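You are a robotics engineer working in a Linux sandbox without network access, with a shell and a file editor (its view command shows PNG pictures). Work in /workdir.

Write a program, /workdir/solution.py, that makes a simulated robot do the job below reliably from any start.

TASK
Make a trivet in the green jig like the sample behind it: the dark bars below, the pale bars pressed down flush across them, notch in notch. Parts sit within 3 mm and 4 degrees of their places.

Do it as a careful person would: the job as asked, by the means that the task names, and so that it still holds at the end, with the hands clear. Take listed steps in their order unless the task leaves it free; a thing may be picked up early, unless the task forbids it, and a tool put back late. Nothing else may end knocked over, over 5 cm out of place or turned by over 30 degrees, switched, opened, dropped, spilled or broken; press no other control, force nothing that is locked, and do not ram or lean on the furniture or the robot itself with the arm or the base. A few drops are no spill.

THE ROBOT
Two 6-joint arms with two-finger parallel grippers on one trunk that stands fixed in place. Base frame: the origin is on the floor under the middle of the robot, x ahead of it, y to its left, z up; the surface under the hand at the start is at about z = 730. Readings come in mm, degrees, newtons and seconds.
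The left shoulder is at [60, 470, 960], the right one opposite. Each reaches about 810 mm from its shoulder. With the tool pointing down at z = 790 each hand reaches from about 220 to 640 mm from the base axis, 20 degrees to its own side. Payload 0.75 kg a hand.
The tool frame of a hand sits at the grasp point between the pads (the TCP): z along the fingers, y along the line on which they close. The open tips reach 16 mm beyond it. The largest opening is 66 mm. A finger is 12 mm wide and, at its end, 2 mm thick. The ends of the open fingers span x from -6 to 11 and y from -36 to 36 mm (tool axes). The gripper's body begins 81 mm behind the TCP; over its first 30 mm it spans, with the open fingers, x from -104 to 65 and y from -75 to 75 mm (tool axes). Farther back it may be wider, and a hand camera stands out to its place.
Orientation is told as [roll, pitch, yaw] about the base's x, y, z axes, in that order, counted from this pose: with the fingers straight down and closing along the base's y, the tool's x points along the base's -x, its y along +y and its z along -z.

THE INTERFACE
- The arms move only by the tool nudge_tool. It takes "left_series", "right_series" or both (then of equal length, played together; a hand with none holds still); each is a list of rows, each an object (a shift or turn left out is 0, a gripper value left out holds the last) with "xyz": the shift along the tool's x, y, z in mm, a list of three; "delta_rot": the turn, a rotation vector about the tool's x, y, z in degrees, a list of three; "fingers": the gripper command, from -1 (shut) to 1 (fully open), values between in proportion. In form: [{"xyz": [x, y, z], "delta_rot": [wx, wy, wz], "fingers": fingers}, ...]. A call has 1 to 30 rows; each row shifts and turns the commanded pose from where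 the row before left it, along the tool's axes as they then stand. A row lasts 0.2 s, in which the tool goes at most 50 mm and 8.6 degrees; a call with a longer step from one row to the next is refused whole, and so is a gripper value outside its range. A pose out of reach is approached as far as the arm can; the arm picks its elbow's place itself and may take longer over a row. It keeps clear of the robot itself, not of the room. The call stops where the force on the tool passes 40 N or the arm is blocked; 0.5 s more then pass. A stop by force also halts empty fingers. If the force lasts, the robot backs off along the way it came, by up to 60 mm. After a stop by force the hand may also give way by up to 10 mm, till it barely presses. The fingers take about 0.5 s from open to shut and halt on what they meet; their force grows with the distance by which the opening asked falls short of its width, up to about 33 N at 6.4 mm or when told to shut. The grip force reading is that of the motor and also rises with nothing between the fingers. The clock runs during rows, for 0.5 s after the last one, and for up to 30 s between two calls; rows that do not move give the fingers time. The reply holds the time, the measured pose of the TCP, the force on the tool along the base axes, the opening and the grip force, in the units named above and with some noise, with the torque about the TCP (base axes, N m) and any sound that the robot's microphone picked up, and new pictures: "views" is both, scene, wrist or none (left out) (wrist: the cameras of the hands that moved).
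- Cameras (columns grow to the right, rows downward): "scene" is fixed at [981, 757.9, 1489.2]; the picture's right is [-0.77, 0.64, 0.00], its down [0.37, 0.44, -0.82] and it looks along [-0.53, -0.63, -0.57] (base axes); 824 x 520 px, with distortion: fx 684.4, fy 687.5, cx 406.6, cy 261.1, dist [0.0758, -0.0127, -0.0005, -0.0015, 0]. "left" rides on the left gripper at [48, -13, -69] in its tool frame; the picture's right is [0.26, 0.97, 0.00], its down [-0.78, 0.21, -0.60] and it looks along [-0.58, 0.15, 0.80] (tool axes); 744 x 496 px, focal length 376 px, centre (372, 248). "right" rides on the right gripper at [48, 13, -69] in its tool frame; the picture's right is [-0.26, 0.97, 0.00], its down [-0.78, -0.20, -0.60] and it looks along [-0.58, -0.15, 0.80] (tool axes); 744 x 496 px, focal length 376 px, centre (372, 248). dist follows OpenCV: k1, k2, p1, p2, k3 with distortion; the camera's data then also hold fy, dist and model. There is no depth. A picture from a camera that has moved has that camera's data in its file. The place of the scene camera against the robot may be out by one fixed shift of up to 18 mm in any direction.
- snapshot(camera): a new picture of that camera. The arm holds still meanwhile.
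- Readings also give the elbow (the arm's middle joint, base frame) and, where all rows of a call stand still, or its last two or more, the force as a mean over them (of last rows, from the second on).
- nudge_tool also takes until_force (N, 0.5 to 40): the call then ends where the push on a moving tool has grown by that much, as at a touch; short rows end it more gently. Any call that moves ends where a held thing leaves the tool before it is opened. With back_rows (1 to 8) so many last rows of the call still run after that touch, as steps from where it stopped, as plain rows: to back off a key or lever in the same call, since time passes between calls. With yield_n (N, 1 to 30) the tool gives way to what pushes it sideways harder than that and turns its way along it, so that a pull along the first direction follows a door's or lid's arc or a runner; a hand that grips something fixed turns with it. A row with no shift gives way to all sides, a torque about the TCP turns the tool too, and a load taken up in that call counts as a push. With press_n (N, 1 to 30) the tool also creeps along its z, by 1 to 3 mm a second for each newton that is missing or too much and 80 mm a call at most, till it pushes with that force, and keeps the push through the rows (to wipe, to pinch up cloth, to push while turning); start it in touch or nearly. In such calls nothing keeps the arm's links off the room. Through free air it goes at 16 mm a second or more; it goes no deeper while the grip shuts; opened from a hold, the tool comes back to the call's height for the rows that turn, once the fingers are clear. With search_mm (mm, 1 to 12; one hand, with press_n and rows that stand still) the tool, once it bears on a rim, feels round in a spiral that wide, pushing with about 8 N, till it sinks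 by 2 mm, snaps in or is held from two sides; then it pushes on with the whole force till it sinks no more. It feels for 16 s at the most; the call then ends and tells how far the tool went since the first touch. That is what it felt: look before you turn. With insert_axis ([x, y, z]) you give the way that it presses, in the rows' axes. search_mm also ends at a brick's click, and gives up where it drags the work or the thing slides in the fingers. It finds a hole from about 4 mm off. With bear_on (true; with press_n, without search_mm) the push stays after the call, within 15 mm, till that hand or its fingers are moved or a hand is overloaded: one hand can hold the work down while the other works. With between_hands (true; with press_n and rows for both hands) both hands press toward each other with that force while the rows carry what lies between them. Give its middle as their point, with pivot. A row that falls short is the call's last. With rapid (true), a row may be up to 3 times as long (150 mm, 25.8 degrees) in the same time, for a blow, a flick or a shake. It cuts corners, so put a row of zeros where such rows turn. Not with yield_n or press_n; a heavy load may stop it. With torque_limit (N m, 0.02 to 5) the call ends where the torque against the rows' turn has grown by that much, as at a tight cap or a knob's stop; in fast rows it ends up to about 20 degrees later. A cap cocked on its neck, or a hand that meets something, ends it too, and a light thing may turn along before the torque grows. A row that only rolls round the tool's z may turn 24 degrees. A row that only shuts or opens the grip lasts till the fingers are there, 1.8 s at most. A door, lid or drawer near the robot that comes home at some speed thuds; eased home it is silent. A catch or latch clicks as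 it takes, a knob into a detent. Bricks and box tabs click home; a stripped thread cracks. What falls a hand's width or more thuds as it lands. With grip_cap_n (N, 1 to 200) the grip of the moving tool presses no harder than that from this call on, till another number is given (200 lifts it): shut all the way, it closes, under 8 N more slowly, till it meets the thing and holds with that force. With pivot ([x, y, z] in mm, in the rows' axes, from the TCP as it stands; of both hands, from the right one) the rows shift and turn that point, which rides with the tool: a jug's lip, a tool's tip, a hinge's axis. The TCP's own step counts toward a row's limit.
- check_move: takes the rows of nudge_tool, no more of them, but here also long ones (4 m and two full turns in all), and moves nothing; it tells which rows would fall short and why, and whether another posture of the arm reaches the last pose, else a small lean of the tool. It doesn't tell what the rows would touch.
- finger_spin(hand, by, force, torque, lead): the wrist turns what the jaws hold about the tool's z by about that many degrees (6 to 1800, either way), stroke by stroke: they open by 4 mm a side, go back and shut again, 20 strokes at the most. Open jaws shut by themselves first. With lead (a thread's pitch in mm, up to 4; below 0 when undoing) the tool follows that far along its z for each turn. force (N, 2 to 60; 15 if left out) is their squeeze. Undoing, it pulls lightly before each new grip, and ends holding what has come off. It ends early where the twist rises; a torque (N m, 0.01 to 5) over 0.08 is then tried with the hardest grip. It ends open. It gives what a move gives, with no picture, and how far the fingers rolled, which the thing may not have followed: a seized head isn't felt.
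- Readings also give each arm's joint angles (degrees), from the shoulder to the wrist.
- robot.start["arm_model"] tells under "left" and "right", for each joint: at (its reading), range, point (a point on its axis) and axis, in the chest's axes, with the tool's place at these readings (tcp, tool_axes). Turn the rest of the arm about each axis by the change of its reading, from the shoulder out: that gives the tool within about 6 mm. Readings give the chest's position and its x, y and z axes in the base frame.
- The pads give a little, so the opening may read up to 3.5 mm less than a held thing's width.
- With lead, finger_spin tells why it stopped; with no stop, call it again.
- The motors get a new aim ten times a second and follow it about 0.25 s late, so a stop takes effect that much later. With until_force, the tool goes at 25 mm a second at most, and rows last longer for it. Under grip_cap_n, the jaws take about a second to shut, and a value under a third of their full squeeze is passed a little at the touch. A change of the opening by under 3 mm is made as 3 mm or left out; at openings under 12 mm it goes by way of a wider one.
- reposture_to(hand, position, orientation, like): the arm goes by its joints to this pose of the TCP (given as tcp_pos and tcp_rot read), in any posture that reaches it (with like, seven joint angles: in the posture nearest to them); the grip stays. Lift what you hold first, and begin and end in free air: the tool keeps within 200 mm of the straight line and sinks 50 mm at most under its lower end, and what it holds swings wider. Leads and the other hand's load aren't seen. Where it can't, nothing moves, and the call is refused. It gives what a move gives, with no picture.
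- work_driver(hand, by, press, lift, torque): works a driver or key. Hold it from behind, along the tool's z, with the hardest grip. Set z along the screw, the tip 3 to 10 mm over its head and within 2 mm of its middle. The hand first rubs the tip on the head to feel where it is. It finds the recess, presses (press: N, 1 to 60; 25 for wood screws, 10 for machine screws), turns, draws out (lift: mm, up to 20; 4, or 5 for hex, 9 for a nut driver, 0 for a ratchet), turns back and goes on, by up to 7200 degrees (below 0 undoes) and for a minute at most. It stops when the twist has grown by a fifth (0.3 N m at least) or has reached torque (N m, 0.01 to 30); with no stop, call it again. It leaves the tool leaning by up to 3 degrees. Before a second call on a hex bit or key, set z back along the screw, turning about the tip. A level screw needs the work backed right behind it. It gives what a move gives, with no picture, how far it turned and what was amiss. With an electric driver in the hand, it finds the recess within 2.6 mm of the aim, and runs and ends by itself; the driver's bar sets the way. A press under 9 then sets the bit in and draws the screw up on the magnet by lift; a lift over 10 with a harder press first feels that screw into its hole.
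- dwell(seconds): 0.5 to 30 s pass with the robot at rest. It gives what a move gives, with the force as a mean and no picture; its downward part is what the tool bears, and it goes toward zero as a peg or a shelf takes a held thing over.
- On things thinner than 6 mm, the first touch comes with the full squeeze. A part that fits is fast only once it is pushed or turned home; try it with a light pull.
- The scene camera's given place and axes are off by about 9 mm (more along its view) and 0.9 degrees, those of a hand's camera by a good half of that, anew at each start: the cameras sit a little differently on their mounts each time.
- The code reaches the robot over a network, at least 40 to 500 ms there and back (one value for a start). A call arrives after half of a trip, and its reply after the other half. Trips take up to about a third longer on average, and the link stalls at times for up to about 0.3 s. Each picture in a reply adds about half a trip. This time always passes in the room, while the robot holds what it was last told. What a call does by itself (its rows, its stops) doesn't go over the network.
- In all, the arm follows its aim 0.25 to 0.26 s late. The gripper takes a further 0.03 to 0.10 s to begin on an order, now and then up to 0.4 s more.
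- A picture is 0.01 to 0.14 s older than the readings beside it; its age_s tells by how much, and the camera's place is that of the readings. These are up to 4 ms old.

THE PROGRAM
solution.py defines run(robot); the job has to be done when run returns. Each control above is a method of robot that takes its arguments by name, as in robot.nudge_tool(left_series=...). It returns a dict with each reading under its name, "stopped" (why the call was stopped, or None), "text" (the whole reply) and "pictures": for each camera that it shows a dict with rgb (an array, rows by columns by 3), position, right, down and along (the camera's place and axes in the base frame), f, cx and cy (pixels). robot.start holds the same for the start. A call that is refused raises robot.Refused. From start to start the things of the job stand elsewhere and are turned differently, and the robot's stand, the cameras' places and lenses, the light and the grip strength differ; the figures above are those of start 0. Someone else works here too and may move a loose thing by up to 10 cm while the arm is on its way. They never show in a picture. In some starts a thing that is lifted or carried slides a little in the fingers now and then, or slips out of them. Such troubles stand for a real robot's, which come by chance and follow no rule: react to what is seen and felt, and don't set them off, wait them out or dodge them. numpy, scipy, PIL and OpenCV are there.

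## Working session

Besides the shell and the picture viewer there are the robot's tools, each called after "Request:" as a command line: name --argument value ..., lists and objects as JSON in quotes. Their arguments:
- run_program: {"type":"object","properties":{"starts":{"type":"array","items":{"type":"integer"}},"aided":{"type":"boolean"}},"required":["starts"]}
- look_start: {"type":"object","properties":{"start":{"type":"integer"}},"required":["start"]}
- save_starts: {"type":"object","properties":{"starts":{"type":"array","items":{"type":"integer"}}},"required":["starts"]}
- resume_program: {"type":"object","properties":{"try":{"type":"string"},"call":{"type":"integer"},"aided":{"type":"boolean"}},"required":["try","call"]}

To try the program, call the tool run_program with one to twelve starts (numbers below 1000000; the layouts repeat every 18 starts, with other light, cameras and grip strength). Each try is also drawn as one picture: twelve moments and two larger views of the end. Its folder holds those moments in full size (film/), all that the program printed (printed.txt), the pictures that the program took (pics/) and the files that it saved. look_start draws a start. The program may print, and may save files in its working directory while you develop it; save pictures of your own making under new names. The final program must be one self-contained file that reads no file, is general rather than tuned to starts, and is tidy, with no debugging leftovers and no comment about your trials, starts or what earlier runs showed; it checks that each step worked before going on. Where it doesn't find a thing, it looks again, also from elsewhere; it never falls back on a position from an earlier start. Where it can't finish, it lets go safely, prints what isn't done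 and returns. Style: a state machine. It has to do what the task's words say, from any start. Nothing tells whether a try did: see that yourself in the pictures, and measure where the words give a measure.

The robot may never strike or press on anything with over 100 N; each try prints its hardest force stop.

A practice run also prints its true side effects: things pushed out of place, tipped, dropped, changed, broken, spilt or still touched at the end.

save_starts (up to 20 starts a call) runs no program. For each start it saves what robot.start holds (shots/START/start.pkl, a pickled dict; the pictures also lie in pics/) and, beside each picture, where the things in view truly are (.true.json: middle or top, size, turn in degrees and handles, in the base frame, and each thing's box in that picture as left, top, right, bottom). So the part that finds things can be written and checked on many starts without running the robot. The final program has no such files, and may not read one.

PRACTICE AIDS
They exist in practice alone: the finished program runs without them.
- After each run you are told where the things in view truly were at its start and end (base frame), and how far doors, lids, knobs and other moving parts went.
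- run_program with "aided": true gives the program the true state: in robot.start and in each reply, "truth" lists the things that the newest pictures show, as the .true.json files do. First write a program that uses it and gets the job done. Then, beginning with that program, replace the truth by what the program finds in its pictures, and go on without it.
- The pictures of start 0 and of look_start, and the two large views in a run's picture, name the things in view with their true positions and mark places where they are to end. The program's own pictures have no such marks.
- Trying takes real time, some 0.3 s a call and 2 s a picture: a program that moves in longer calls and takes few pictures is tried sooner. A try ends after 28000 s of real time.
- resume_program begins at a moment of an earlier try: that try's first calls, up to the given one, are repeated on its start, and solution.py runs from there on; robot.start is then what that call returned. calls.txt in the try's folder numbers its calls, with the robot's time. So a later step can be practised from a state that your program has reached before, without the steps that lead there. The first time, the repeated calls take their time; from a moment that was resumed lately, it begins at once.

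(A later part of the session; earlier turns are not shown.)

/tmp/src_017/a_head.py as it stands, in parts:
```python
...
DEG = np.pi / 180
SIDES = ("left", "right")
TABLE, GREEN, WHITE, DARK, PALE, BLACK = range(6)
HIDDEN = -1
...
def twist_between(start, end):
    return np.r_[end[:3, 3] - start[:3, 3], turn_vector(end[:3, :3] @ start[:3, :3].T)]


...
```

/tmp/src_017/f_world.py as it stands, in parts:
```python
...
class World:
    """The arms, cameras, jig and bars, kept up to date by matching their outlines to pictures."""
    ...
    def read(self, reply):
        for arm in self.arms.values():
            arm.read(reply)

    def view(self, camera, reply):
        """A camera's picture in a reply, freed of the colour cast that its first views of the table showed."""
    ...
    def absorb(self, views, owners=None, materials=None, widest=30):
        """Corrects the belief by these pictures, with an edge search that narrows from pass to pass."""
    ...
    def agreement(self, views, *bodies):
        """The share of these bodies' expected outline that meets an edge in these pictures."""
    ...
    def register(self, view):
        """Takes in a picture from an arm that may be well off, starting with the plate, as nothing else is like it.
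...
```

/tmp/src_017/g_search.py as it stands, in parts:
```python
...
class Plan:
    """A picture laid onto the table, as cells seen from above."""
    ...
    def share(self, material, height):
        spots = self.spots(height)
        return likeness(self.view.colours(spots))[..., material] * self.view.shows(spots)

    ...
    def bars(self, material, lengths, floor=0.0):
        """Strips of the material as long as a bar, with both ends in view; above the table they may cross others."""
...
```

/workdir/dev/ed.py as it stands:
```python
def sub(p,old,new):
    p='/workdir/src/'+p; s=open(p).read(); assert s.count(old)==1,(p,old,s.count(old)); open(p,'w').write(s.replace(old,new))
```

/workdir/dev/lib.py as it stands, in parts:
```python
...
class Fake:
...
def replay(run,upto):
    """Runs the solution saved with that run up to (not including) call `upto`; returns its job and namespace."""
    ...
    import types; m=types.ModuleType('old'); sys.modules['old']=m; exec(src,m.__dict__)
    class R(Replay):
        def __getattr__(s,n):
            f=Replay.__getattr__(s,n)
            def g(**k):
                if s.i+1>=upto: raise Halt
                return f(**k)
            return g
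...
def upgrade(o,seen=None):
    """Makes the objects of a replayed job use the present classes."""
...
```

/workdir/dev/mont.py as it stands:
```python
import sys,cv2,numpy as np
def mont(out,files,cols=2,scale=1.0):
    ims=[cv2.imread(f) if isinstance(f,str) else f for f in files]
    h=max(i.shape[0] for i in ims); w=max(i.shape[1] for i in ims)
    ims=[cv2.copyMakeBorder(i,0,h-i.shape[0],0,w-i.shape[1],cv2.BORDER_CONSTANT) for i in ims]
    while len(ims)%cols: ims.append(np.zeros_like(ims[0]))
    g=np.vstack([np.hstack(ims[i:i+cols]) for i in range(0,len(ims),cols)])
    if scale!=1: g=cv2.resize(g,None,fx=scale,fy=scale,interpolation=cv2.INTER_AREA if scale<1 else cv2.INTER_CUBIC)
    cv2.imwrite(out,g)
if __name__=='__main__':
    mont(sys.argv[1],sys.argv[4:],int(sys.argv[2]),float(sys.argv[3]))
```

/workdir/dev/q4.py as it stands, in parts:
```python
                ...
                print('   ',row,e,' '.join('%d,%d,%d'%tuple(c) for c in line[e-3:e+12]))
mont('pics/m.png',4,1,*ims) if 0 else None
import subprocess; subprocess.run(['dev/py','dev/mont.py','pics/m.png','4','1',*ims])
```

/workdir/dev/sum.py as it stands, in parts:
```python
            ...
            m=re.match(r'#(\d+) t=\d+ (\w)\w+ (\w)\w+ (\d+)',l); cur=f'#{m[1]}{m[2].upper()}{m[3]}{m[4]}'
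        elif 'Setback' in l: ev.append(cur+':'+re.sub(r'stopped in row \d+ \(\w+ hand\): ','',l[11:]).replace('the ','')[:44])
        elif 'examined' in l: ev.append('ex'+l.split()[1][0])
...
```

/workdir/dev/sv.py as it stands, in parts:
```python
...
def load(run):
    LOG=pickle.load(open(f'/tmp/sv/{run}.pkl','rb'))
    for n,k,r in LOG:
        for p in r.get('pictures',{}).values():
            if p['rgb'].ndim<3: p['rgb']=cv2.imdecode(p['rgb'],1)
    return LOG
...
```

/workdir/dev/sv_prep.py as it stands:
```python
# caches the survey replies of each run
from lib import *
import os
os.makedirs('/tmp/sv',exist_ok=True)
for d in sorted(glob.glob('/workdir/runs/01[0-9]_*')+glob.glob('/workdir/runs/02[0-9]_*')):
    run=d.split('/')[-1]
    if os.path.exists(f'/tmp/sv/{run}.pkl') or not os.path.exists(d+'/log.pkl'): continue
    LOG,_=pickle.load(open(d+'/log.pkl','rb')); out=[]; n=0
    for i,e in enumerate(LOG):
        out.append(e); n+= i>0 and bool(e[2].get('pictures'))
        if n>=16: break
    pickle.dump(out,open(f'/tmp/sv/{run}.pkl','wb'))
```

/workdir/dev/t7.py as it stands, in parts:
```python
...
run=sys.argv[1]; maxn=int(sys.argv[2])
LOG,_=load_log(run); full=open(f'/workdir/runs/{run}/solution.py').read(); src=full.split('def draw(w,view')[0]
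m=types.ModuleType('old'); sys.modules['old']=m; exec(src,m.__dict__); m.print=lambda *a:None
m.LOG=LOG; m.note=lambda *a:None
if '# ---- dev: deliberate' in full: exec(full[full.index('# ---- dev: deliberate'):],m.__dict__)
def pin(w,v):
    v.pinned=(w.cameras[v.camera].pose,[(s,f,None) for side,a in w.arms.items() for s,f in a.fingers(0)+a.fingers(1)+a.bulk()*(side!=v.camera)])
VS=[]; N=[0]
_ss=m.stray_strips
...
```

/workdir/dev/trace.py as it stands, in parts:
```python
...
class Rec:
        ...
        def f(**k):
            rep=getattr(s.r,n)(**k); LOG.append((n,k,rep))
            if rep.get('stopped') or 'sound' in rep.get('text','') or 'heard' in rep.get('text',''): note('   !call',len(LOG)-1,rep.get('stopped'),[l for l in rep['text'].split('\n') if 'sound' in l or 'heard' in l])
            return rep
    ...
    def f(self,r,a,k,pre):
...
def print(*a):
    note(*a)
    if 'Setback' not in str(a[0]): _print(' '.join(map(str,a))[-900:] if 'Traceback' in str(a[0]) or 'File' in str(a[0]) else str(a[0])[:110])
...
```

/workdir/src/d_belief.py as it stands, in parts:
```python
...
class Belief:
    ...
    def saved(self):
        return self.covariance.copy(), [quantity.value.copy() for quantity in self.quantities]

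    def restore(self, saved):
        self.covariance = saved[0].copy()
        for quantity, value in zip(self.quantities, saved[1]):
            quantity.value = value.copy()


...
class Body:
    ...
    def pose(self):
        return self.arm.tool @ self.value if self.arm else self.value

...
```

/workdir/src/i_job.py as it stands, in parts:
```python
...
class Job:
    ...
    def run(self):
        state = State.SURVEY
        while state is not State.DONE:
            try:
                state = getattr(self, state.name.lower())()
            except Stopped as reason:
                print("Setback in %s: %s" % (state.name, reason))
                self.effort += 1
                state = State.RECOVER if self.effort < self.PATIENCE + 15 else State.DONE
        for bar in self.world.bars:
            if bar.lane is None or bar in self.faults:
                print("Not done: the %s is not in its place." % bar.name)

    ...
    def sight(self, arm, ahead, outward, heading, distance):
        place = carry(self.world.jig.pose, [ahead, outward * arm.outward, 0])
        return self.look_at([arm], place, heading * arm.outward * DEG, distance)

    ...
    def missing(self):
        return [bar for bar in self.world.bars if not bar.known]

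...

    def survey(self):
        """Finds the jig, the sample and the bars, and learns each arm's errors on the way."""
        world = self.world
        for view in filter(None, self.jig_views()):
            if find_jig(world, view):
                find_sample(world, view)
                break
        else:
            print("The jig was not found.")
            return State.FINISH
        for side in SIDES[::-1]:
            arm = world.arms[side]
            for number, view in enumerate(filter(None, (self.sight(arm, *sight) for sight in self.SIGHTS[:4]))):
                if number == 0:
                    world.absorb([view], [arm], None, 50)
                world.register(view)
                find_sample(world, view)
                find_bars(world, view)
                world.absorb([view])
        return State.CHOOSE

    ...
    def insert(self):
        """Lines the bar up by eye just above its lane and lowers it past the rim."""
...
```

View /workdir/pics/m140.png

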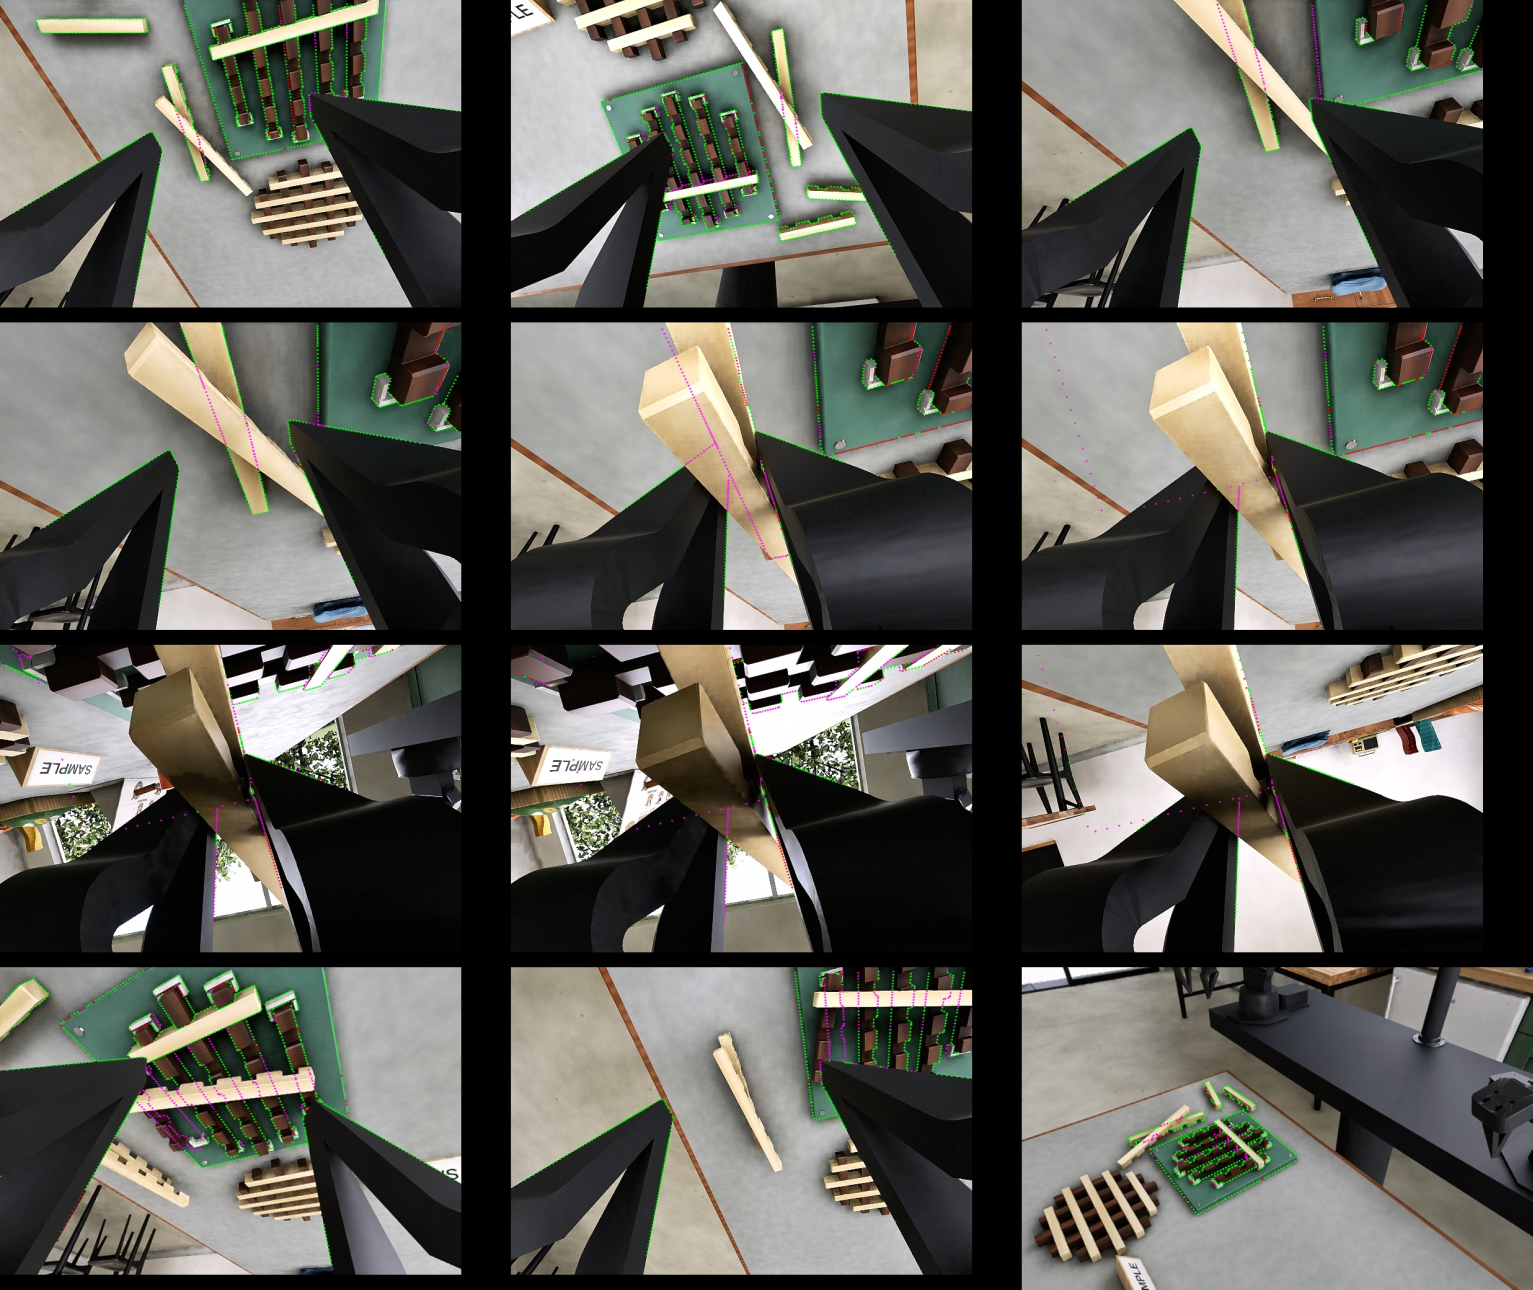

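```bash
cd /workdir; d=runs/019_start140; ls $d | head -20; ls $d/film; cat $d/printed.txt | head -20; dev/py dev/mont.py pics/m140.png 3 0.62 $d/v059* $d/v060* $d/v061* $d/v062* $d/v063* $d/v058*
```

```text
calls.txt
film
film.png
log.pkl
pics
printed.txt
solution.py
trace.txt
v001_find.jpg
v002_find.jpg
v003_find.jpg
v004_find.jpg
v005_find.jpg
v006_find.jpg
v007_find.jpg
v008_find.jpg
v009_find.jpg
v010_search.jpg
v011_search.jpg
v012_approach.jpg
00_0s.png
01_81s.png
02_170s.png
03_329s.png
04_620s.png
05_878s.png
06_1039s.png
07_1418s.png
08_1935s.png
09_2378s.png
10_2777s.png
11_3237s.png
sabotage drop
Not done: the dark 124 mm bar is not in its place.
Not done: the pale 124 mm bar is not in its place.
Not done: the pale 190 mm bar is not in its place.
Not done: the pale 218 mm bar is not in its place.
Not done: the pale 190 mm bar is not in its place.
setbacks 9 calls 1788 clock 3237.2 real 4679 cpu 276
```

View /workdir/pics/m140.png

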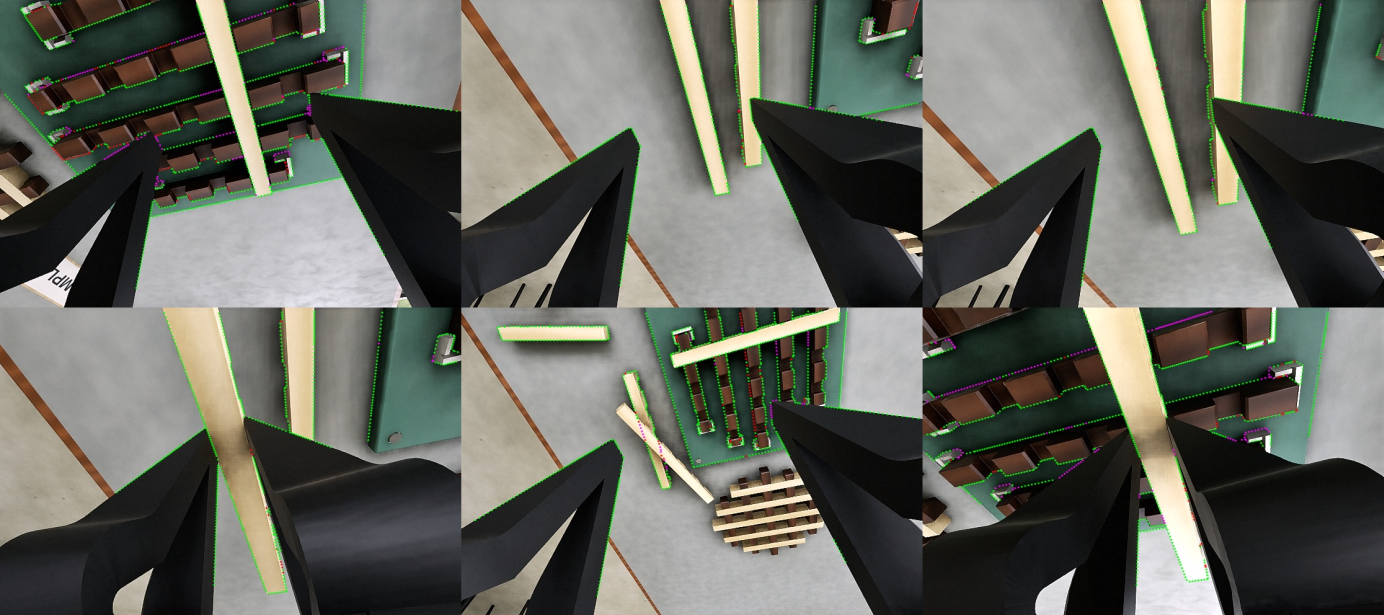

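```bash
cd /workdir; dev/py dev/sv_prep.py; ls /tmp/sv | wc -l; grep -l -E "slipped out|held thing left" runs/01[0347]_*/trace.txt | wc -l; ls -d runs/01[0347]_* | wc -l; grep -c -E "slipped out|held thing left" runs/01[0347]_*/trace.txt | grep -v ":0"
cat > dev/fg.py <<'E'
from sv import *
def one(run):
    LOG=load(run); w=World(Fake(LOG[0][2])); out=[]
    pics=[r for n,k,r in LOG[1:] if r.get('pictures')]
    for side in SIDES[::-1]:
        arm=w.arms[side]; mine=[LOG[0][2]]+[r for r in pics[1:9] if side in r['pictures']][:4]
        b0=w.belief.saved(); m0=arm.camera.value.copy(); res=[]; views=[]
        for r in mine:
            w.belief.restore(b0); w.read(r); v=w.view(side,r); views.append(v)
            w.absorb([v],[arm],None,50)
            res.append((w.agreement([v],arm),twist_between(m0,arm.camera.value)))
        w.belief.restore(b0); w.absorb(views,[arm],None,50); t=twist_between(m0,arm.camera.value)
        ag=[w.agreement([v],arm) for v in views]
        out.append((side,np.array([a for a,_ in res]),np.array([np.linalg.norm((x-t)[:3]) for _,x in res]),t[:3],t[3:]/DEG,np.array(ag)))
    return run,out
if __name__=='__main__':
    runs=sys.argv[1:] or sorted(f[:-4] for f in os.listdir('/tmp/sv'))
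    with mp.Pool(2) as p: R=p.map(one,runs,1)
    T=[]
    for run,out in R:
        for o in out:
            T.append(np.r_[o[3],o[4]])
            if o[2].max()>1 or o[5].min()<0.85 or len(runs)<4: print(run,*o)
    print(np.mean(T,0),np.std(T,0),np.abs(T).max(0))
E
dev/py dev/fg.py
```

```text
70
11
48
runs/010_start46/trace.txt:12
runs/010_start52/trace.txt:4
runs/013_start102/trace.txt:6
runs/014_start113/trace.txt:10
runs/014_start115/trace.txt:12
runs/014_start116/trace.txt:4
runs/017_start123/trace.txt:4
runs/017_start124/trace.txt:6
runs/017_start127/trace.txt:8
runs/017_start131/trace.txt:4
runs/017_start133/trace.txt:4
010_start38 right [0.95 0.78 0.93 0.9  0.93] [0.05 0.05 0.05 0.07 0.13] [-1.43 -1.04 -0.13] [-0.19  0.26  0.18] [0.95 0.77 0.93 0.9  0.93]
010_start39 right [0.94 0.87 0.95 0.93 0.77] [0.09 0.15 0.11 0.16 0.24] [ 5.73 -6.    0.31] [-0.22  0.48 -0.21] [0.94 0.87 0.95 0.93 0.78]
010_start40 right [0.93 0.91 0.93 0.94 0.72] [0.16 0.11 0.15 0.19 0.34] [-1.16  5.38  3.72] [-0.73  0.49 -0.08] [0.93 0.92 0.92 0.94 0.72]
010_start40 left [0.89 0.95 0.93 0.9  0.81] [0.05 0.02 0.07 0.09 0.1 ] [ 3.68  1.52 -3.3 ] [ 0.04 -0.21 -0.29] [0.89 0.95 0.93 0.9  0.81]
010_start42 right [0.93 0.82 0.96 0.94 0.85] [ 0.08 13.54  0.08  0.05  0.09] [ 5.98 -2.75  3.38] [ 0.28 -0.17  0.03] [0.93 0.81 0.96 0.94 0.85]
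010_start43 right [0.95 0.83 0.96 0.93 0.84] [0.03 0.12 0.04 0.07 0.03] [-3.83 -3.25  8.51] [ 0.06  0.39 -0.32] [0.95 0.83 0.96 0.93 0.84]
010_start43 left [0.92 0.93 0.91 0.84 0.85] [0.08 0.16 0.18 0.25 0.15] [0.5  2.68 4.03] [-0.34  0.25 -0.59] [0.92 0.93 0.91 0.84 0.84]
010_start46 left [0.9  0.92 0.92 0.9  0.79] [0.05 0.05 0.11 0.1  0.08] [1.17 4.21 5.44] [-0.03 -0.34 -0.2 ] [0.9  0.93 0.92 0.9  0.78]
010_start47 right [0.98 0.78 0.95 0.95 0.9 ] [0.15 0.05 0.13 0.05 0.09] [-1.06 -0.98  3.57] [-0.03  0.06  0.77] [0.98 0.79 0.95 0.95 0.9 ]
010_start49 right [0.96 0.84 0.96 0.96 0.86] [0.09 0.09 0.11 0.14 0.14] [-1.48  2.93 -4.69] [0.12 0.39 0.44] [0.96 0.84 0.96 0.95 0.86]
010_start49 left [0.97 0.86 0.96 0.91 0.82] [0.1  0.05 0.1  0.15 0.07] [ 2.71 -6.76 -0.1 ] [-0.4  -0.17  0.24] [0.97 0.86 0.96 0.91 0.82]
010_start50 right [0.96 0.75 0.96 0.93 0.9 ] [0.15 0.17 0.15 0.1  0.12] [1.7  4.68 1.71] [ 0.6  -0.07 -0.12] [0.95 0.76 0.97 0.93 0.9 ]
010_start50 left [0.96 0.94 0.96 0.86 0.85] [0.07 0.08 0.11 0.18 0.08] [2.01 3.29 0.94] [-0.06 -0.47 -0.56] [0.95 0.94 0.96 0.86 0.85]
010_start51 right [0.96 0.82 0.97 0.95 0.84] [ 0.04 13.55  0.03  0.08  0.05] [ 0.04 -7.69 -5.64] [0.08 0.06 0.05] [0.96 0.83 0.97 0.95 0.84]
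010_start52 right [0.94 0.85 0.95 0.96 0.9 ] [ 0.09 13.83  0.07  0.07  0.19] [ 5.28 -4.57 -2.74] [ 0.07 -0.37 -0.04] [0.94 0.75 0.95 0.96 0.89]
012_start50 right [0.96 0.76 0.96 0.92 0.9 ] [0.15 0.16 0.15 0.1  0.13] [1.7  4.68 1.7 ] [ 0.6  -0.06 -0.12] [0.95 0.76 0.96 0.92 0.9 ]
012_start62 right [0.95 0.92 0.93 0.93 0.82] [0.09 0.07 0.12 0.03 0.08] [ 4.22  0.52 -5.02] [ 0.26 -0.3   0.  ] [0.95 0.92 0.93 0.93 0.82]
012_start62 left [0.92 0.89 0.92 0.9  0.82] [0.13 0.13 0.18 0.18 0.07] [-0.3  -2.86 -0.47] [-0.06 -0.41 -0.51] [0.91 0.88 0.92 0.9  0.82]
012_start65 right [0.97 0.77 0.95 0.93 0.88] [0.06 0.13 0.04 0.08 0.07] [-5.28 -0.56  6.96] [-0.03  0.46 -0.04] [0.96 0.77 0.95 0.93 0.88]
012_start8 left [0.9  0.87 0.94 0.89 0.81] [0.07 0.11 0.12 0.13 0.09] [-4.31  3.27  2.71] [-0.25  0.26 -0.33] [0.91 0.86 0.94 0.89 0.81]
013_start100 left [0.93 0.89 0.94 0.82 0.82] [0.1  0.1  0.01 0.08 0.15] [-5.5   0.85  2.58] [ 0.09 -0.25  0.25] [0.92 0.89 0.94 0.83 0.83]
013_start101 left [0.92 0.87 0.82 0.86 0.92] [0.08 0.07 0.17 0.08 0.13] [ 5.39 -2.92 -2.01] [-0.22  0.15 -0.11] [0.92 0.87 0.82 0.85 0.92]
013_start102 right [0.96 0.85 0.94 0.96 0.91] [0.11 0.06 0.19 0.06 0.06] [ 1.65 -0.42 -0.37] [ 0.47  0.19 -0.14] [0.96 0.85 0.94 0.96 0.91]
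013_start103 left [0.93 0.88 0.92 0.87 0.79] [0.05 0.12 0.06 0.1  0.22] [1.78 0.2  1.32] [0.14 0.52 0.23] [0.92 0.88 0.92 0.88 0.78]
013_start104 right [0.95 0.84 0.96 0.94 0.89] [0.16 0.3  0.14 0.14 0.15] [ 3.9   4.02 -4.35] [0.03 0.46 0.6 ] [0.95 0.83 0.96 0.94 0.89]
013_start105 right [0.92 0.81 0.95 0.95 0.89] [ 0.04 15.94  0.03  0.09  0.08] [-0.88  2.26 -1.79] [ 0.15 -0.12 -0.52] [0.92 0.79 0.95 0.95 0.89]
013_start105 left [0.91 0.95 0.87 0.81 0.91] [0.19 0.14 0.08 0.06 0.15] [ 0.18 -2.79 -9.84] [ 0.39 -0.31 -0.02] [0.91 0.95 0.87 0.81 0.91]
013_start107 right [0.96 0.81 0.95 0.91 0.9 ] [0.06 0.06 0.06 0.07 0.03] [-3.    0.58  0.83] [-0.14  0.2   0.5 ] [0.96 0.81 0.95 0.91 0.9 ]
013_start108 right [0.95 0.6  0.94 0.96 0.71] [ 0.23 11.11  0.24  0.18  0.52] [ 8.13  0.05 -9.55] [0.25 0.16 0.66] [0.95 0.84 0.94 0.96 0.71]
013_start108 left [0.93 0.88 0.94 0.88 0.81] [0.11 0.13 0.1  0.22 0.13] [-8.48 -2.51  4.24] [-0.71  0.16  0.12] [0.93 0.89 0.94 0.89 0.81]
013_start109 right [0.96 0.86 0.96 0.94 0.83] [0.02 0.04 0.03 0.05 0.09] [ 3.69  3.17 -4.49] [ 0.02 -0.1  -0.11] [0.96 0.86 0.96 0.94 0.83]
013_start109 left [0.94 0.86 0.94 0.77 0.87] [0.02 0.03 0.03 0.16 0.02] [-5.58  1.75  7.06] [ 0.18  0.01 -0.02] [0.94 0.85 0.93 0.77 0.86]
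013_start110 right [0.94 0.74 0.94 0.86 0.89] [0.02 0.07 0.03 0.08 0.09] [-7.31  2.95  6.99] [-0.09  0.2  -0.28] [0.94 0.74 0.94 0.85 0.89]
013_start110 left [0.86 0.76 0.91 0.91 0.95] [0.06 0.13 0.08 0.09 0.09] [-4.05 -3.77 -1.36] [ 0.04 -0.25  0.18] [0.85 0.76 0.91 0.91 0.95]
013_start111 right [0.96 0.86 0.95 0.92 0.85] [0.03 0.09 0.03 0.07 0.11] [ 3.    4.09 -5.22] [-0.01  0.13 -0.01] [0.95 0.87 0.95 0.92 0.85]
014_start107 right [0.96 0.82 0.95 0.9  0.9 ] [0.06 0.05 0.07 0.07 0.04] [-3.    0.58  0.83] [-0.14  0.21  0.5 ] [0.96 0.82 0.95 0.9  0.9 ]
014_start112 right [0.94 0.81 0.96 0.94 0.75] [0.09 0.1  0.06 0.08 0.08] [ 0.62 -4.08  2.15] [-0.2   0.48  0.2 ] [0.94 0.81 0.96 0.94 0.74]
014_start112 left [0.93 0.9  0.93 0.91 0.82] [0.14 0.23 0.16 0.27 0.26] [ 2.57 -0.61 -4.77] [-0.16  0.05 -0.63] [0.93 0.9  0.93 0.91 0.82]
014_start113 right [0.94 0.85 0.93 0.92 0.79] [0.09 0.13 0.19 0.07 0.14] [-0.28 -0.83  0.88] [-0.   -0.76  0.35] [0.94 0.85 0.92 0.92 0.79]
014_start113 left [0.94 0.92 0.9  0.89 0.85] [0.05 0.04 0.07 0.04 0.05] [-4.   -1.52 -0.83] [ 0.07 -0.01 -0.22] [0.93 0.91 0.9  0.89 0.85]
014_start114 right [0.96 0.83 0.95 0.94 0.89] [0.07 0.11 0.08 0.06 0.08] [-0.1  -0.51 -2.47] [-0.06  0.45  0.4 ] [0.96 0.83 0.95 0.94 0.89]
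014_start114 left [0.94 0.91 0.95 0.9  0.82] [0.22 0.27 0.2  0.24 0.21] [ 7.29 -4.79  3.76] [-0.78  0.34  0.11] [0.93 0.92 0.95 0.89 0.82]
014_start115 right [0.96 0.87 0.96 0.95 0.81] [0.19 0.18 0.2  0.16 0.33] [ 5.05 -4.08 -1.27] [0.62 0.36 0.22] [0.96 0.87 0.96 0.95 0.81]
014_start116 right [0.96 0.85 0.96 0.93 0.88] [0.15 0.08 0.18 0.05 0.14] [-0.81  0.52 -1.79] [ 0.75 -0.27 -0.24] [0.96 0.85 0.95 0.93 0.88]
014_start116 left [0.92 0.89 0.93 0.89 0.76] [0.18 0.21 0.13 0.16 0.11] [ 1.81  2.33 -1.31] [-0.26  0.45 -0.34] [0.92 0.89 0.93 0.89 0.76]
014_start117 right [0.96 0.61 0.93 0.94 0.8 ] [ 0.07 11.24  0.13  0.1   0.13] [ 7.07  0.43 -3.29] [-0.08  0.32  0.48] [0.96 0.8  0.93 0.94 0.8 ]
014_start117 left [0.95 0.95 0.93 0.83 0.86] [0.06 0.09 0.11 0.21 0.07] [-1.88  2.7   6.11] [-0.24  0.16 -0.39] [0.94 0.96 0.93 0.83 0.86]
014_start118 left [0.97 0.88 0.96 0.93 0.79] [0.11 0.17 0.13 0.08 0.14] [ 4.91 -6.09 -9.93] [ 0.28  0.21 -0.09] [0.97 0.88 0.96 0.93 0.79]
014_start120 right [0.95 0.64 0.97 0.95 0.89] [ 0.08 10.77  0.05  0.02  0.06] [ 0.46 -4.75  3.82] [ 0.12 -0.02  0.22] [0.95 0.79 0.97 0.95 0.89]
014_start120 left [0.94 0.87 0.95 0.53 0.95] [0.06 0.04 0.05 2.68 0.05] [-8.81  2.2   2.37] [-0.07 -0.25  0.25] [0.94 0.87 0.95 0.85 0.95]
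014_start121 left [0.94 0.89 0.95 0.89 0.82] [0.11 0.12 0.09 0.07 0.25] [-0.27  7.4  -9.41] [ 0.57  0.09 -0.52] [0.94 0.89 0.95 0.89 0.82]
014_start122 right [0.95 0.84 0.95 0.93 0.89] [0.21 0.24 0.26 0.19 0.28] [-2.34  7.68 -0.13] [ 0.33 -0.2   0.74] [0.95 0.84 0.96 0.93 0.9 ]
014_start122 left [0.94 0.91 0.92 0.88 0.84] [0.04 0.04 0.04 0.08 0.08] [2.33 3.45 8.39] [ 0.06  0.26 -0.08] [0.94 0.92 0.92 0.88 0.84]
017_start123 right [0.94 0.83 0.97 0.95 0.89] [ 0.12 15.83  0.07  0.12  0.18] [ 3.08  2.23 -7.48] [-0.17 -0.49 -0.25] [0.94 0.82 0.97 0.95 0.89]
017_start124 right [0.96 0.74 0.93 0.93 0.94] [ 0.18 14.83  0.28  0.08  0.07] [ 5.81  1.51 -6.58] [ 0.03 -0.48  0.45] [0.96 0.77 0.93 0.93 0.94]
017_start125 right [0.98 0.77 0.97 0.93 0.9 ] [0.11 0.05 0.07 0.05 0.03] [-1.2  -3.31 11.16] [ 0.41  0.11 -0.02] [0.98 0.77 0.97 0.93 0.9 ]
017_start125 left [0.83 0.92 0.96 0.93 0.95] [0.12 0.03 0.05 0.1  0.11] [ 6.73 -7.06 -6.92] [-0.09 -0.08 -0.03] [0.83 0.92 0.96 0.93 0.95]
017_start126 right [0.94 0.86 0.95 0.93 0.77] [0.1  0.12 0.05 0.13 0.04] [0.22 0.25 1.15] [-0.1   0.5  -0.24] [0.94 0.87 0.95 0.93 0.76]
017_start126 left [0.95 0.92 0.95 0.9  0.81] [0.04 0.05 0.06 0.09 0.07] [-9.82  3.86  4.29] [ 0.01  0.03 -0.29] [0.95 0.92 0.95 0.9  0.81]
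017_start127 right [0.97 0.91 0.94 0.93 0.84] [0.03 0.02 0.03 0.05 0.04] [-2.15  3.68  3.95] [-0.07  0.13  0.01] [0.97 0.91 0.94 0.94 0.84]
017_start128 right [0.96 0.83 0.94 0.91 0.95] [ 0.15 15.12  0.25  0.21  0.07] [-0.09  0.48 -2.8 ] [ 0.53 -0.06  0.21] [0.96 0.74 0.93 0.91 0.95]
017_start128 left [0.95 0.87 0.96 0.83 0.95] [0.06 0.03 0.1  0.2  0.07] [-3.73  2.85 -1.26] [-0.05 -0.48 -0.36] [0.94 0.87 0.96 0.83 0.95]
017_start129 right [0.96 0.89 0.95 0.94 0.86] [ 0.11 15.1   0.12  0.05  0.07] [ 1.47 -1.58 -7.22] [ 0.19 -0.35  0.13] [0.96 0.88 0.96 0.94 0.86]
017_start129 left [0.89 0.8  0.83 0.9  0.9 ] [7.62 0.11 0.17 0.19 0.16] [ 0.81 -6.99 -1.98] [ 0.04  0.13 -0.54] [0.81 0.79 0.84 0.9  0.9 ]
017_start130 right [0.94 0.88 0.94 0.92 0.78] [0.07 0.05 0.09 0.04 0.39] [-7.15  2.99  8.57] [0.33 0.21 0.07] [0.94 0.88 0.94 0.92 0.77]
017_start131 right [0.96 0.85 0.95 0.92 0.8 ] [0.11 0.19 0.17 0.04 0.32] [-1.45 -0.47  2.67] [ 0.33 -0.    0.5 ] [0.96 0.84 0.95 0.92 0.8 ]
017_start134 right [0.93 0.87 0.93 0.97 0.77] [0.09 0.17 0.14 0.03 0.27] [  6.53  -2.54 -13.14] [ 0.4  -0.12  0.11] [0.93 0.87 0.93 0.97 0.77]
017_start134 left [0.88 0.89 0.94 0.87 0.77] [0.05 0.07 0.12 0.08 0.09] [ 1.9  -4.42 -3.66] [ 0.2  -0.15 -0.35] [0.88 0.89 0.94 0.86 0.77]
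018_start125 right [0.98 0.78 0.96 0.94 0.89] [0.11 0.03 0.08 0.05 0.05] [-1.21 -3.31 11.16] [ 0.41  0.11 -0.02] [0.98 0.78 0.96 0.94 0.89]
018_start125 left [0.83 0.93 0.97 0.92 0.95] [0.12 0.02 0.05 0.11 0.12] [ 6.73 -7.06 -6.92] [-0.09 -0.08 -0.03] [0.83 0.93 0.97 0.92 0.95]
018_start129 right [0.96 0.87 0.95 0.94 0.87] [ 0.12 15.04  0.11  0.04  0.08] [ 1.46 -1.58 -7.21] [ 0.19 -0.35  0.13] [0.96 0.85 0.95 0.94 0.87]
018_start129 left [0.89 0.82 0.84 0.91 0.9 ] [7.62 0.12 7.57 0.17 0.14] [ 0.81 -6.97 -1.99] [ 0.06  0.13 -0.53] [0.81 0.82 0.84 0.91 0.9 ]
018_start134 right [0.93 0.87 0.93 0.96 0.76] [0.1  0.17 0.15 0.05 0.27] [  6.52  -2.53 -13.15] [ 0.4  -0.11  0.11] [0.93 0.87 0.93 0.96 0.76]
018_start134 left [0.88 0.89 0.94 0.87 0.78] [0.06 0.06 0.08 0.08 0.08] [ 1.91 -4.43 -3.66] [ 0.2  -0.15 -0.35] [0.88 0.89 0.94 0.87 0.78]
019_start135 right [0.94 0.84 0.94 0.93 0.76] [0.09 0.18 0.15 0.16 0.37] [ 1.17 -8.95  5.58] [-0.68  0.56  0.06] [0.94 0.84 0.94 0.93 0.76]
019_start136 left [0.9  0.89 0.92 0.86 0.76] [0.08 0.16 0.13 0.18 0.11] [ 5.32 -2.53 -3.59] [-0.11 -0.27 -0.31] [0.9  0.89 0.93 0.86 0.76]
019_start137 left [0.91 0.91 0.86 0.94 0.95] [0.16 0.16 0.43 0.18 0.26] [ 3.86 -3.43 -5.69] [-0.67 -0.45  0.07] [0.91 0.91 0.85 0.95 0.95]
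019_start138 right [0.95 0.77 0.96 0.97 0.88] [0.09 0.26 0.13 0.04 0.11] [ 1.99 -2.27  6.78] [0.42 0.26 0.07] [0.95 0.76 0.96 0.97 0.88]
019_start139 left [0.95 0.9  0.91 0.89 0.83] [0.05 0.03 0.05 0.03 0.09] [ 5.5   0.03 -2.62] [ 0.31 -0.18 -0.34] [0.95 0.9  0.91 0.89 0.83]
019_start140 right [0.94 0.84 0.96 0.94 0.9 ] [0.02 0.18 0.02 0.07 0.1 ] [ 2.84 -0.38 -0.65] [-0.19 -0.14  0.  ] [0.94 0.84 0.96 0.94 0.9 ]
019_start141 right [0.95 0.85 0.95 0.95 0.85] [0.08 0.13 0.11 0.07 0.16] [-0.18 -5.57  0.97] [ 0.2  -0.7   0.18] [0.95 0.85 0.95 0.95 0.85]
019_start142 right [0.96 0.76 0.94 0.94 0.91] [0.06 0.07 0.1  0.05 0.08] [-0.2   2.13 -1.13] [ 0.07  0.17 -0.05] [0.96 0.77 0.94 0.94 0.91]
019_start143 right [0.95 0.77 0.95 0.9  0.9 ] [0.04 0.09 0.07 0.09 0.09] [0.94 0.65 4.97] [ 0.17  0.47 -0.21] [0.95 0.77 0.95 0.89 0.9 ]
019_start146 right [0.97 0.85 0.96 0.92 0.95] [ 0.18 15.78  0.22  0.21  0.16] [ 1.46  2.2  -6.56] [ 0.77  0.42 -0.15] [0.97 0.78 0.96 0.92 0.95]
019_start161 right [0.97 0.79 0.96 0.9  0.9 ] [0.05 0.04 0.06 0.05 0.08] [-0.98 -5.27  7.58] [ 0.09  0.32 -0.07] [0.97 0.79 0.96 0.9  0.9 ]
019_start179 right [0.93 0.73 0.96 0.92 0.9 ] [0.09 0.23 0.1  0.11 0.05] [-1.9   0.82  7.26] [0.23 0.32 0.25] [0.94 0.73 0.95 0.92 0.89]
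019_start179 left [0.95 0.93 0.94 0.81 0.95] [0.1  0.07 0.15 0.36 0.1 ] [ 0.94  3.67 -3.23] [-0.51 -0.74  0.04] [0.95 0.93 0.94 0.81 0.95]
[ 0.99 -0.11 -0.68 -0.01 -0.02 -0.03] [4.12 3.71 5.34 0.32 0.33 0.33] [11.33  8.95 14.05  0.78  0.92  0.97]
```

```bash
cd /workdir; cat > dev/fg2.py <<'E'
from sv import *
SETS=[(0,1),(0,1,2),(0,1,3),(1,3,4),(0,1,4),(0,1,3,4)]
def one(run):
    LOG=load(run); w=World(Fake(LOG[0][2])); out=[]
    pics=[r for n,k,r in LOG[1:] if r.get('pictures')]
    for side in SIDES[::-1]:
        arm=w.arms[side]; mine=[LOG[0][2]]+[r for r in pics[1:9] if side in r['pictures']][:4]
        b0=w.belief.saved(); m0=arm.camera.value.copy(); res=[]; views=[]
        for r in mine: w.read(r); views.append(w.view(side,r))
        if len(views)<5: continue
        w.belief.restore(b0); w.absorb(views,[arm],None,50); t=twist_between(m0,arm.camera.value)
        for S in SETS:
            w.belief.restore(b0); w.absorb([views[i] for i in S],[arm],None,50); res.append(np.linalg.norm((twist_between(m0,arm.camera.value)-t)[:3]))
        out.append((side,np.array(res)))
    return run,out
if __name__=='__main__':
    runs=sys.argv[1:] or sorted(f[:-4] for f in os.listdir('/tmp/sv'))
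    with mp.Pool(2) as p: R=p.map(one,runs,1)
    for run,out in R:
        for o in out:
            if o[1].max()>0.6: print(run,*o)
E
time dev/py dev/fg2.py
```

```text
real	2m6.758s
user	4m8.997s
sys	0m0.799s
```

```bash
cd /workdir; for f in runs/01[0347]_*/trace.txt; do grep -E "Setback.*(slipped out|held thing left)|examined True" $f | grep -A1 Setback | grep -v "^--" | cut -c1-62 | tr '\n' '|' | sed "s#^#$(echo $f | cut -d/ -f2) #; s/stopped in row//g; s/Setback in//g; s/examined True//g; s/hand): the held thing le[a-z ]*//g"; echo; done | grep "|"
```

```text
010_start46  GRASP:  6 (left hand): the held thing|    [483.6 169.5 736.3] [-88.  -0.   7.]| GRASP:  5 (right hand): the held thin|    [ 463.5 -286.   738.4] [  0.  -0. 173.]| GRASP:  6 (right hand): the held thin|    [ 493.4 -187.   738.7] [-0.  0. -1.]|
010_start52  GRASP:  5 (right hand): the held thin|    [ 468.7 -324.6  738.2] [ 1.  0. -1.]|
013_start102  CARRY: the bar has slipped out| RECOVER:  1 (right hand): the held th|    [ 331.2 -208.8  736.5] [-93.   0.  79.]|
014_start113  GRASP:  6 (right hand): the held thin|    [298.6 -24.3 739.3] [-2. -0. 93.]| CARRY: the bar has slipped out| RECOVER:  1 (right hand): the held th|    [ 572.7 -305.   737.3] [90. -0.  4.]|
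014_start115  GRASP:  5 (left hand): the held thing|    [509.5 167.2 738.7] [1. 0. 2.]| GRASP:  6 (right hand): the held thin|    [362.9 167.8 739.1] [-3. -0. 87.]| LAY_DOWN:  6 (left hand): the held th|    [481.2 223.8 738.7] [ -3.  -0. 155.]|
014_start116  GRASP:  6 (left hand): the held thing|    [523.7 159.4 738.5] [ 2.  0. -0.]|
017_start123  GRASP:  6 (left hand): the held thing|    [547.3 246.1 737.8] [-0.  0. 20.]|
017_start124  CARRY: the bar has slipped out| RECOVER:  1 (right hand): the held th|    [ 539.5 -177.4  738.8] [ -2.  -0. 178.]|
017_start127  GRASP:  6 (left hand): the held thing|    [542.8 105.4 738.5] [  1.   0. 176.]| GRASP:  6 (left hand): the held thing|    [552.2 105.6 738.6] [  1.   0. 177.]|
017_start131  GRASP:  5 (right hand): the held thin|    [ 404.5 -363.5  738.7] [ -1.  -0. 102.]|
017_start133  GRASP:  5 (right hand): the held thin|    [ 353.6 -219.2  738.9] [ -2.  -0. 108.]|
```

```bash
cd /workdir; dev/py - <<'E'
import sys; sys.path.insert(0,'dev')
from ed import sub
sub('i_job.py','''        for side in SIDES[::-1]:
            arm = world.arms[side]
            for number, view in enumerate(filter(None, (self.sight(arm, *sight) for sight in self.SIGHTS[:4]))):
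                if number == 0:
                    world.absorb([view], [arm], None, 50)
                world.register(view)
''','''        for side in SIDES[::-1]:
            arm = world.arms[side]
            self.fit_camera(arm)
            for view in filter(None, (self.sight(arm, *sight) for sight in self.SIGHTS[:4])):
                world.register(view)
''')
sub('i_job.py','''    def survey(self):
''','''    def fit_camera(self, arm):
        """Learns how the camera sits from its fingers, seen in several lights, as glare may hide one of their edges."""
        world = self.world
        views = [world.view(arm.side, world.robot.start)] + [self.sight(arm, *sight) for sight in self.SIGHTS[1:3]]
        world.absorb(list(filter(None, views)), [arm], None, 50)

    def survey(self):
''')
E
cat dev/ed.py; grep -n "find v6[3-9]" runs/019_start140/trace.txt; sed -n 240,250p runs/019_start140/calls.txt | cut -c1-120
cat > dev/t140.py <<'E'
from lib import *
for upto in (243,244,245,246):
    j,m,LOG=replay('019_start140',upto+1); upgrade(j); w=j.world; v=j.arm.view
    print(upto,[b.name for b in j.missing()],w.sample.pose[:2,3])
    P=Plan(w,v)
    for floor in (0,12,30):
        print('  ',floor,[(round(float(s),2),p.round(),round(y/DEG)) for s,p,y,_ in P.bars(PALE,[218.],floor)[:4]])
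E
dev/py dev/t140.py
```

```text
def sub(p,old,new):
    p='/workdir/src/'+p; s=open(p).read(); assert s.count(old)==1,(p,old,s.count(old)); open(p,'w').write(s.replace(old,new))
237:   find v63 right []
238:   find v64 right []
239:   find v65 right []
240:   find v66 right []
241:   find v67 scene []
242:   find v68 right []
243:   find v69 right []
240 420.1 s nudge_tool
241 421.3 s nudge_tool
242 423.7 s nudge_tool
243 430.5 s nudge_tool
244 435.1 s nudge_tool
245 442.5 s nudge_tool
246 448.2 s nudge_tool
247 448.3 s snapshot
248 451.8 s nudge_tool
249 454.4 s nudge_tool
250 457.8 s nudge_toolTraceback (most recent call last):
  File "/workdir/dev/t140.py", line 3, in <module>
    j,m,LOG=replay('019_start140',upto+1); upgrade(j); w=j.world; v=j.arm.view
            ~~~~~~^^^^^^^^^^^^^^^^^^^^^^^
  File "/workdir/dev/lib.py", line 46, in replay
    try: j.run()
         ~~~~~^^
  File "<string>", line 1473, in run
  File "<string>", line 1741, in carry
  File "<string>", line 707, in move
  File "<string>", line 695, in drive
  File "<string>", line 667, in send
  File "<string>", line 775, in view
KeyError: 'left'
```

```bash
cd /workdir; python3 - <<'E'
p='/workdir/dev/lib.py'; s=open(p).read()
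s=s.replace("""    class R(Replay):
""","""    full=open(f'/workdir/runs/{run}/solution.py').read()
    if 'KINDS=[' in full:
        g={}; exec([l for l in full.split('\\n') if l.startswith('KINDS=[')][0],g); st=LOG[0][2]
        m.LOG=LOG; m.note=lambda *a:None; exec(g['KINDS'][int(st["left_tcp_pos"][0]/2+st["right_tcp_pos"][1]/2)%3],m.__dict__)
    class R(Replay):
""")
open(p,'w').write(s)
E
dev/py dev/t140.py
```

```text
Setback in CARRY: test drop
Setback in CARRY: test drop
243 ['pale 218 mm bar'] [744. -30.]
   0 []
   12 []
   30 []
Setback in CARRY: test drop
Setback in CARRY: test drop
244 ['pale 218 mm bar'] [744. -30.]
   0 []
   12 []
   30 []
Setback in CARRY: test drop
Setback in CARRY: test drop
245 ['pale 218 mm bar'] [744. -30.]
   0 []
   12 []
   30 []
Setback in CARRY: test drop
Setback in CARRY: test dropTraceback (most recent call last):
  File "/workdir/dev/t140.py", line 3, in <module>
    j,m,LOG=replay('019_start140',upto+1); upgrade(j); w=j.world; v=j.arm.view
                                                                    ^^^^^^^^^^
AttributeError: 'NoneType' object has no attribute 'view'
```

```bash
cd /workdir; cat > dev/t140.py <<'E'
from lib import *
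ims=[]
for upto in (243,244):
    j,m,LOG=replay('019_start140',upto+1); upgrade(j); w=j.world; v=j.arm.view
    P=Plan(w,v)
    for floor in (0,12):
        expected=P.expected(floor+9); share=sum(P.share(PALE,floor+h) for h in (3,9,15))/3
        im=np.stack([share*255,(expected==PALE)*160,(expected==HIDDEN)*120],-1).astype(np.uint8)[100:350,100:350]
        ims.append(cv2.resize(im,None,fx=1.6,fy=1.6))
cv2.imwrite('pics/m.png',np.hstack(ims)[...,::-1])
E
dev/py dev/t140.py
```

```text
Setback in CARRY: test drop
Setback in CARRY: test drop
Setback in CARRY: test drop
Setback in CARRY: test drop
```

View /workdir/pics/m.png

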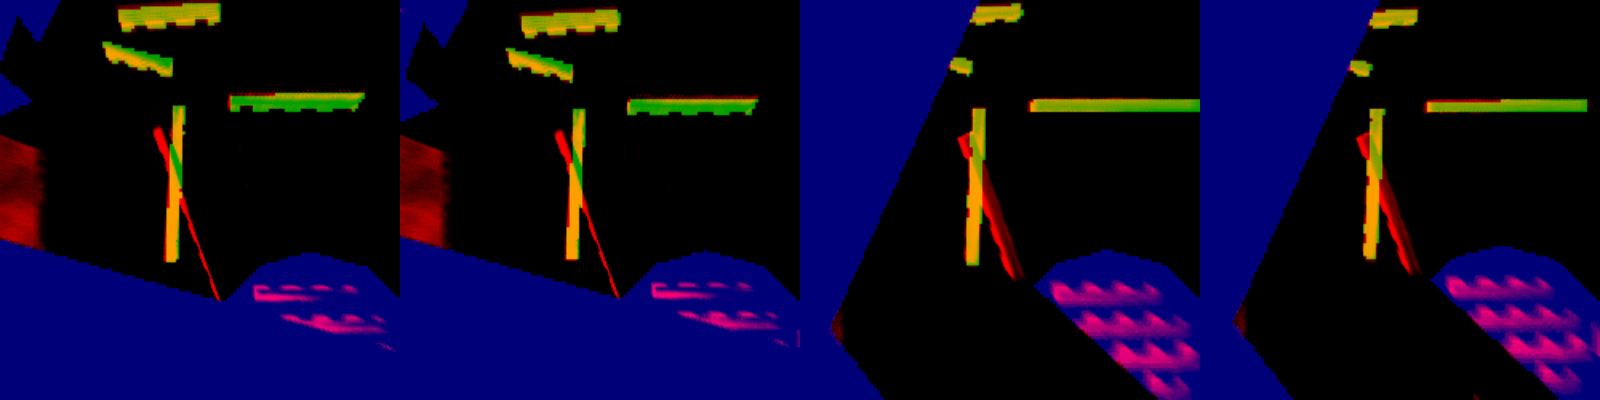

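```bash
cd /workdir; ls shots | tr '\n' ' '; python3 - <<'E'
import json
for a,b in ((10,100),(2,110),(17,125)):
    try:
        for s in (a,b):
            t=json.load(open(f'/workdir/shots/{s}/pics/000_scene.true.json'))['things']; print(s,[(th['name'][:6],th['centre']) for th in t if 'bar' in th['name']][:4])
    except Exception as e: print(e)
E
```

```text
0 1 10 100 1001 1002 1003 1004 1005 1006 1007 1008 1009 101 1010 1011 1012 1013 1014 1015 1016 1017 1018 1019 102 1020 103 104 105 106 107 108 109 11 110 111 112 113 114 115 116 117 118 119 12 120 121 122 13 14 15 16 17 2 3 38 39 4 40 42 43 46 47 48 49 5 50 51 52 6 61 62 63 65 7 8 9 10 [('long t', [505.0, 225.0, 739.0]), ('medium', [493.0, 182.0, 739.0]), ('medium', [469.0, 262.0, 739.0]), ('short ', [226.0, 242.0, 739.0])]
100 [('long t', [505.0, 225.0, 739.0]), ('medium', [493.0, 182.0, 739.0]), ('medium', [469.0, 262.0, 739.0]), ('short ', [226.0, 242.0, 739.0])]
2 [('long t', [607.0, 272.0, 739.0]), ('medium', [558.0, 227.0, 739.0]), ('medium', [536.0, 354.0, 739.0]), ('short ', [377.0, 257.0, 739.0])]
110 [('long t', [607.0, 272.0, 739.0]), ('medium', [558.0, 226.0, 739.0]), ('medium', [536.0, 354.0, 739.0]), ('short ', [377.0, 257.0, 739.0])]
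17 [('long t', [597.0, 210.0, 739.0]), ('medium', [578.0, 171.0, 739.0]), ('medium', [602.0, 298.0, 739.0]), ('short ', [351.0, 178.0, 739.0])]
[Errno 2] No such file or directory: '/workdir/shots/125/pics/000_scene.true.json'
```

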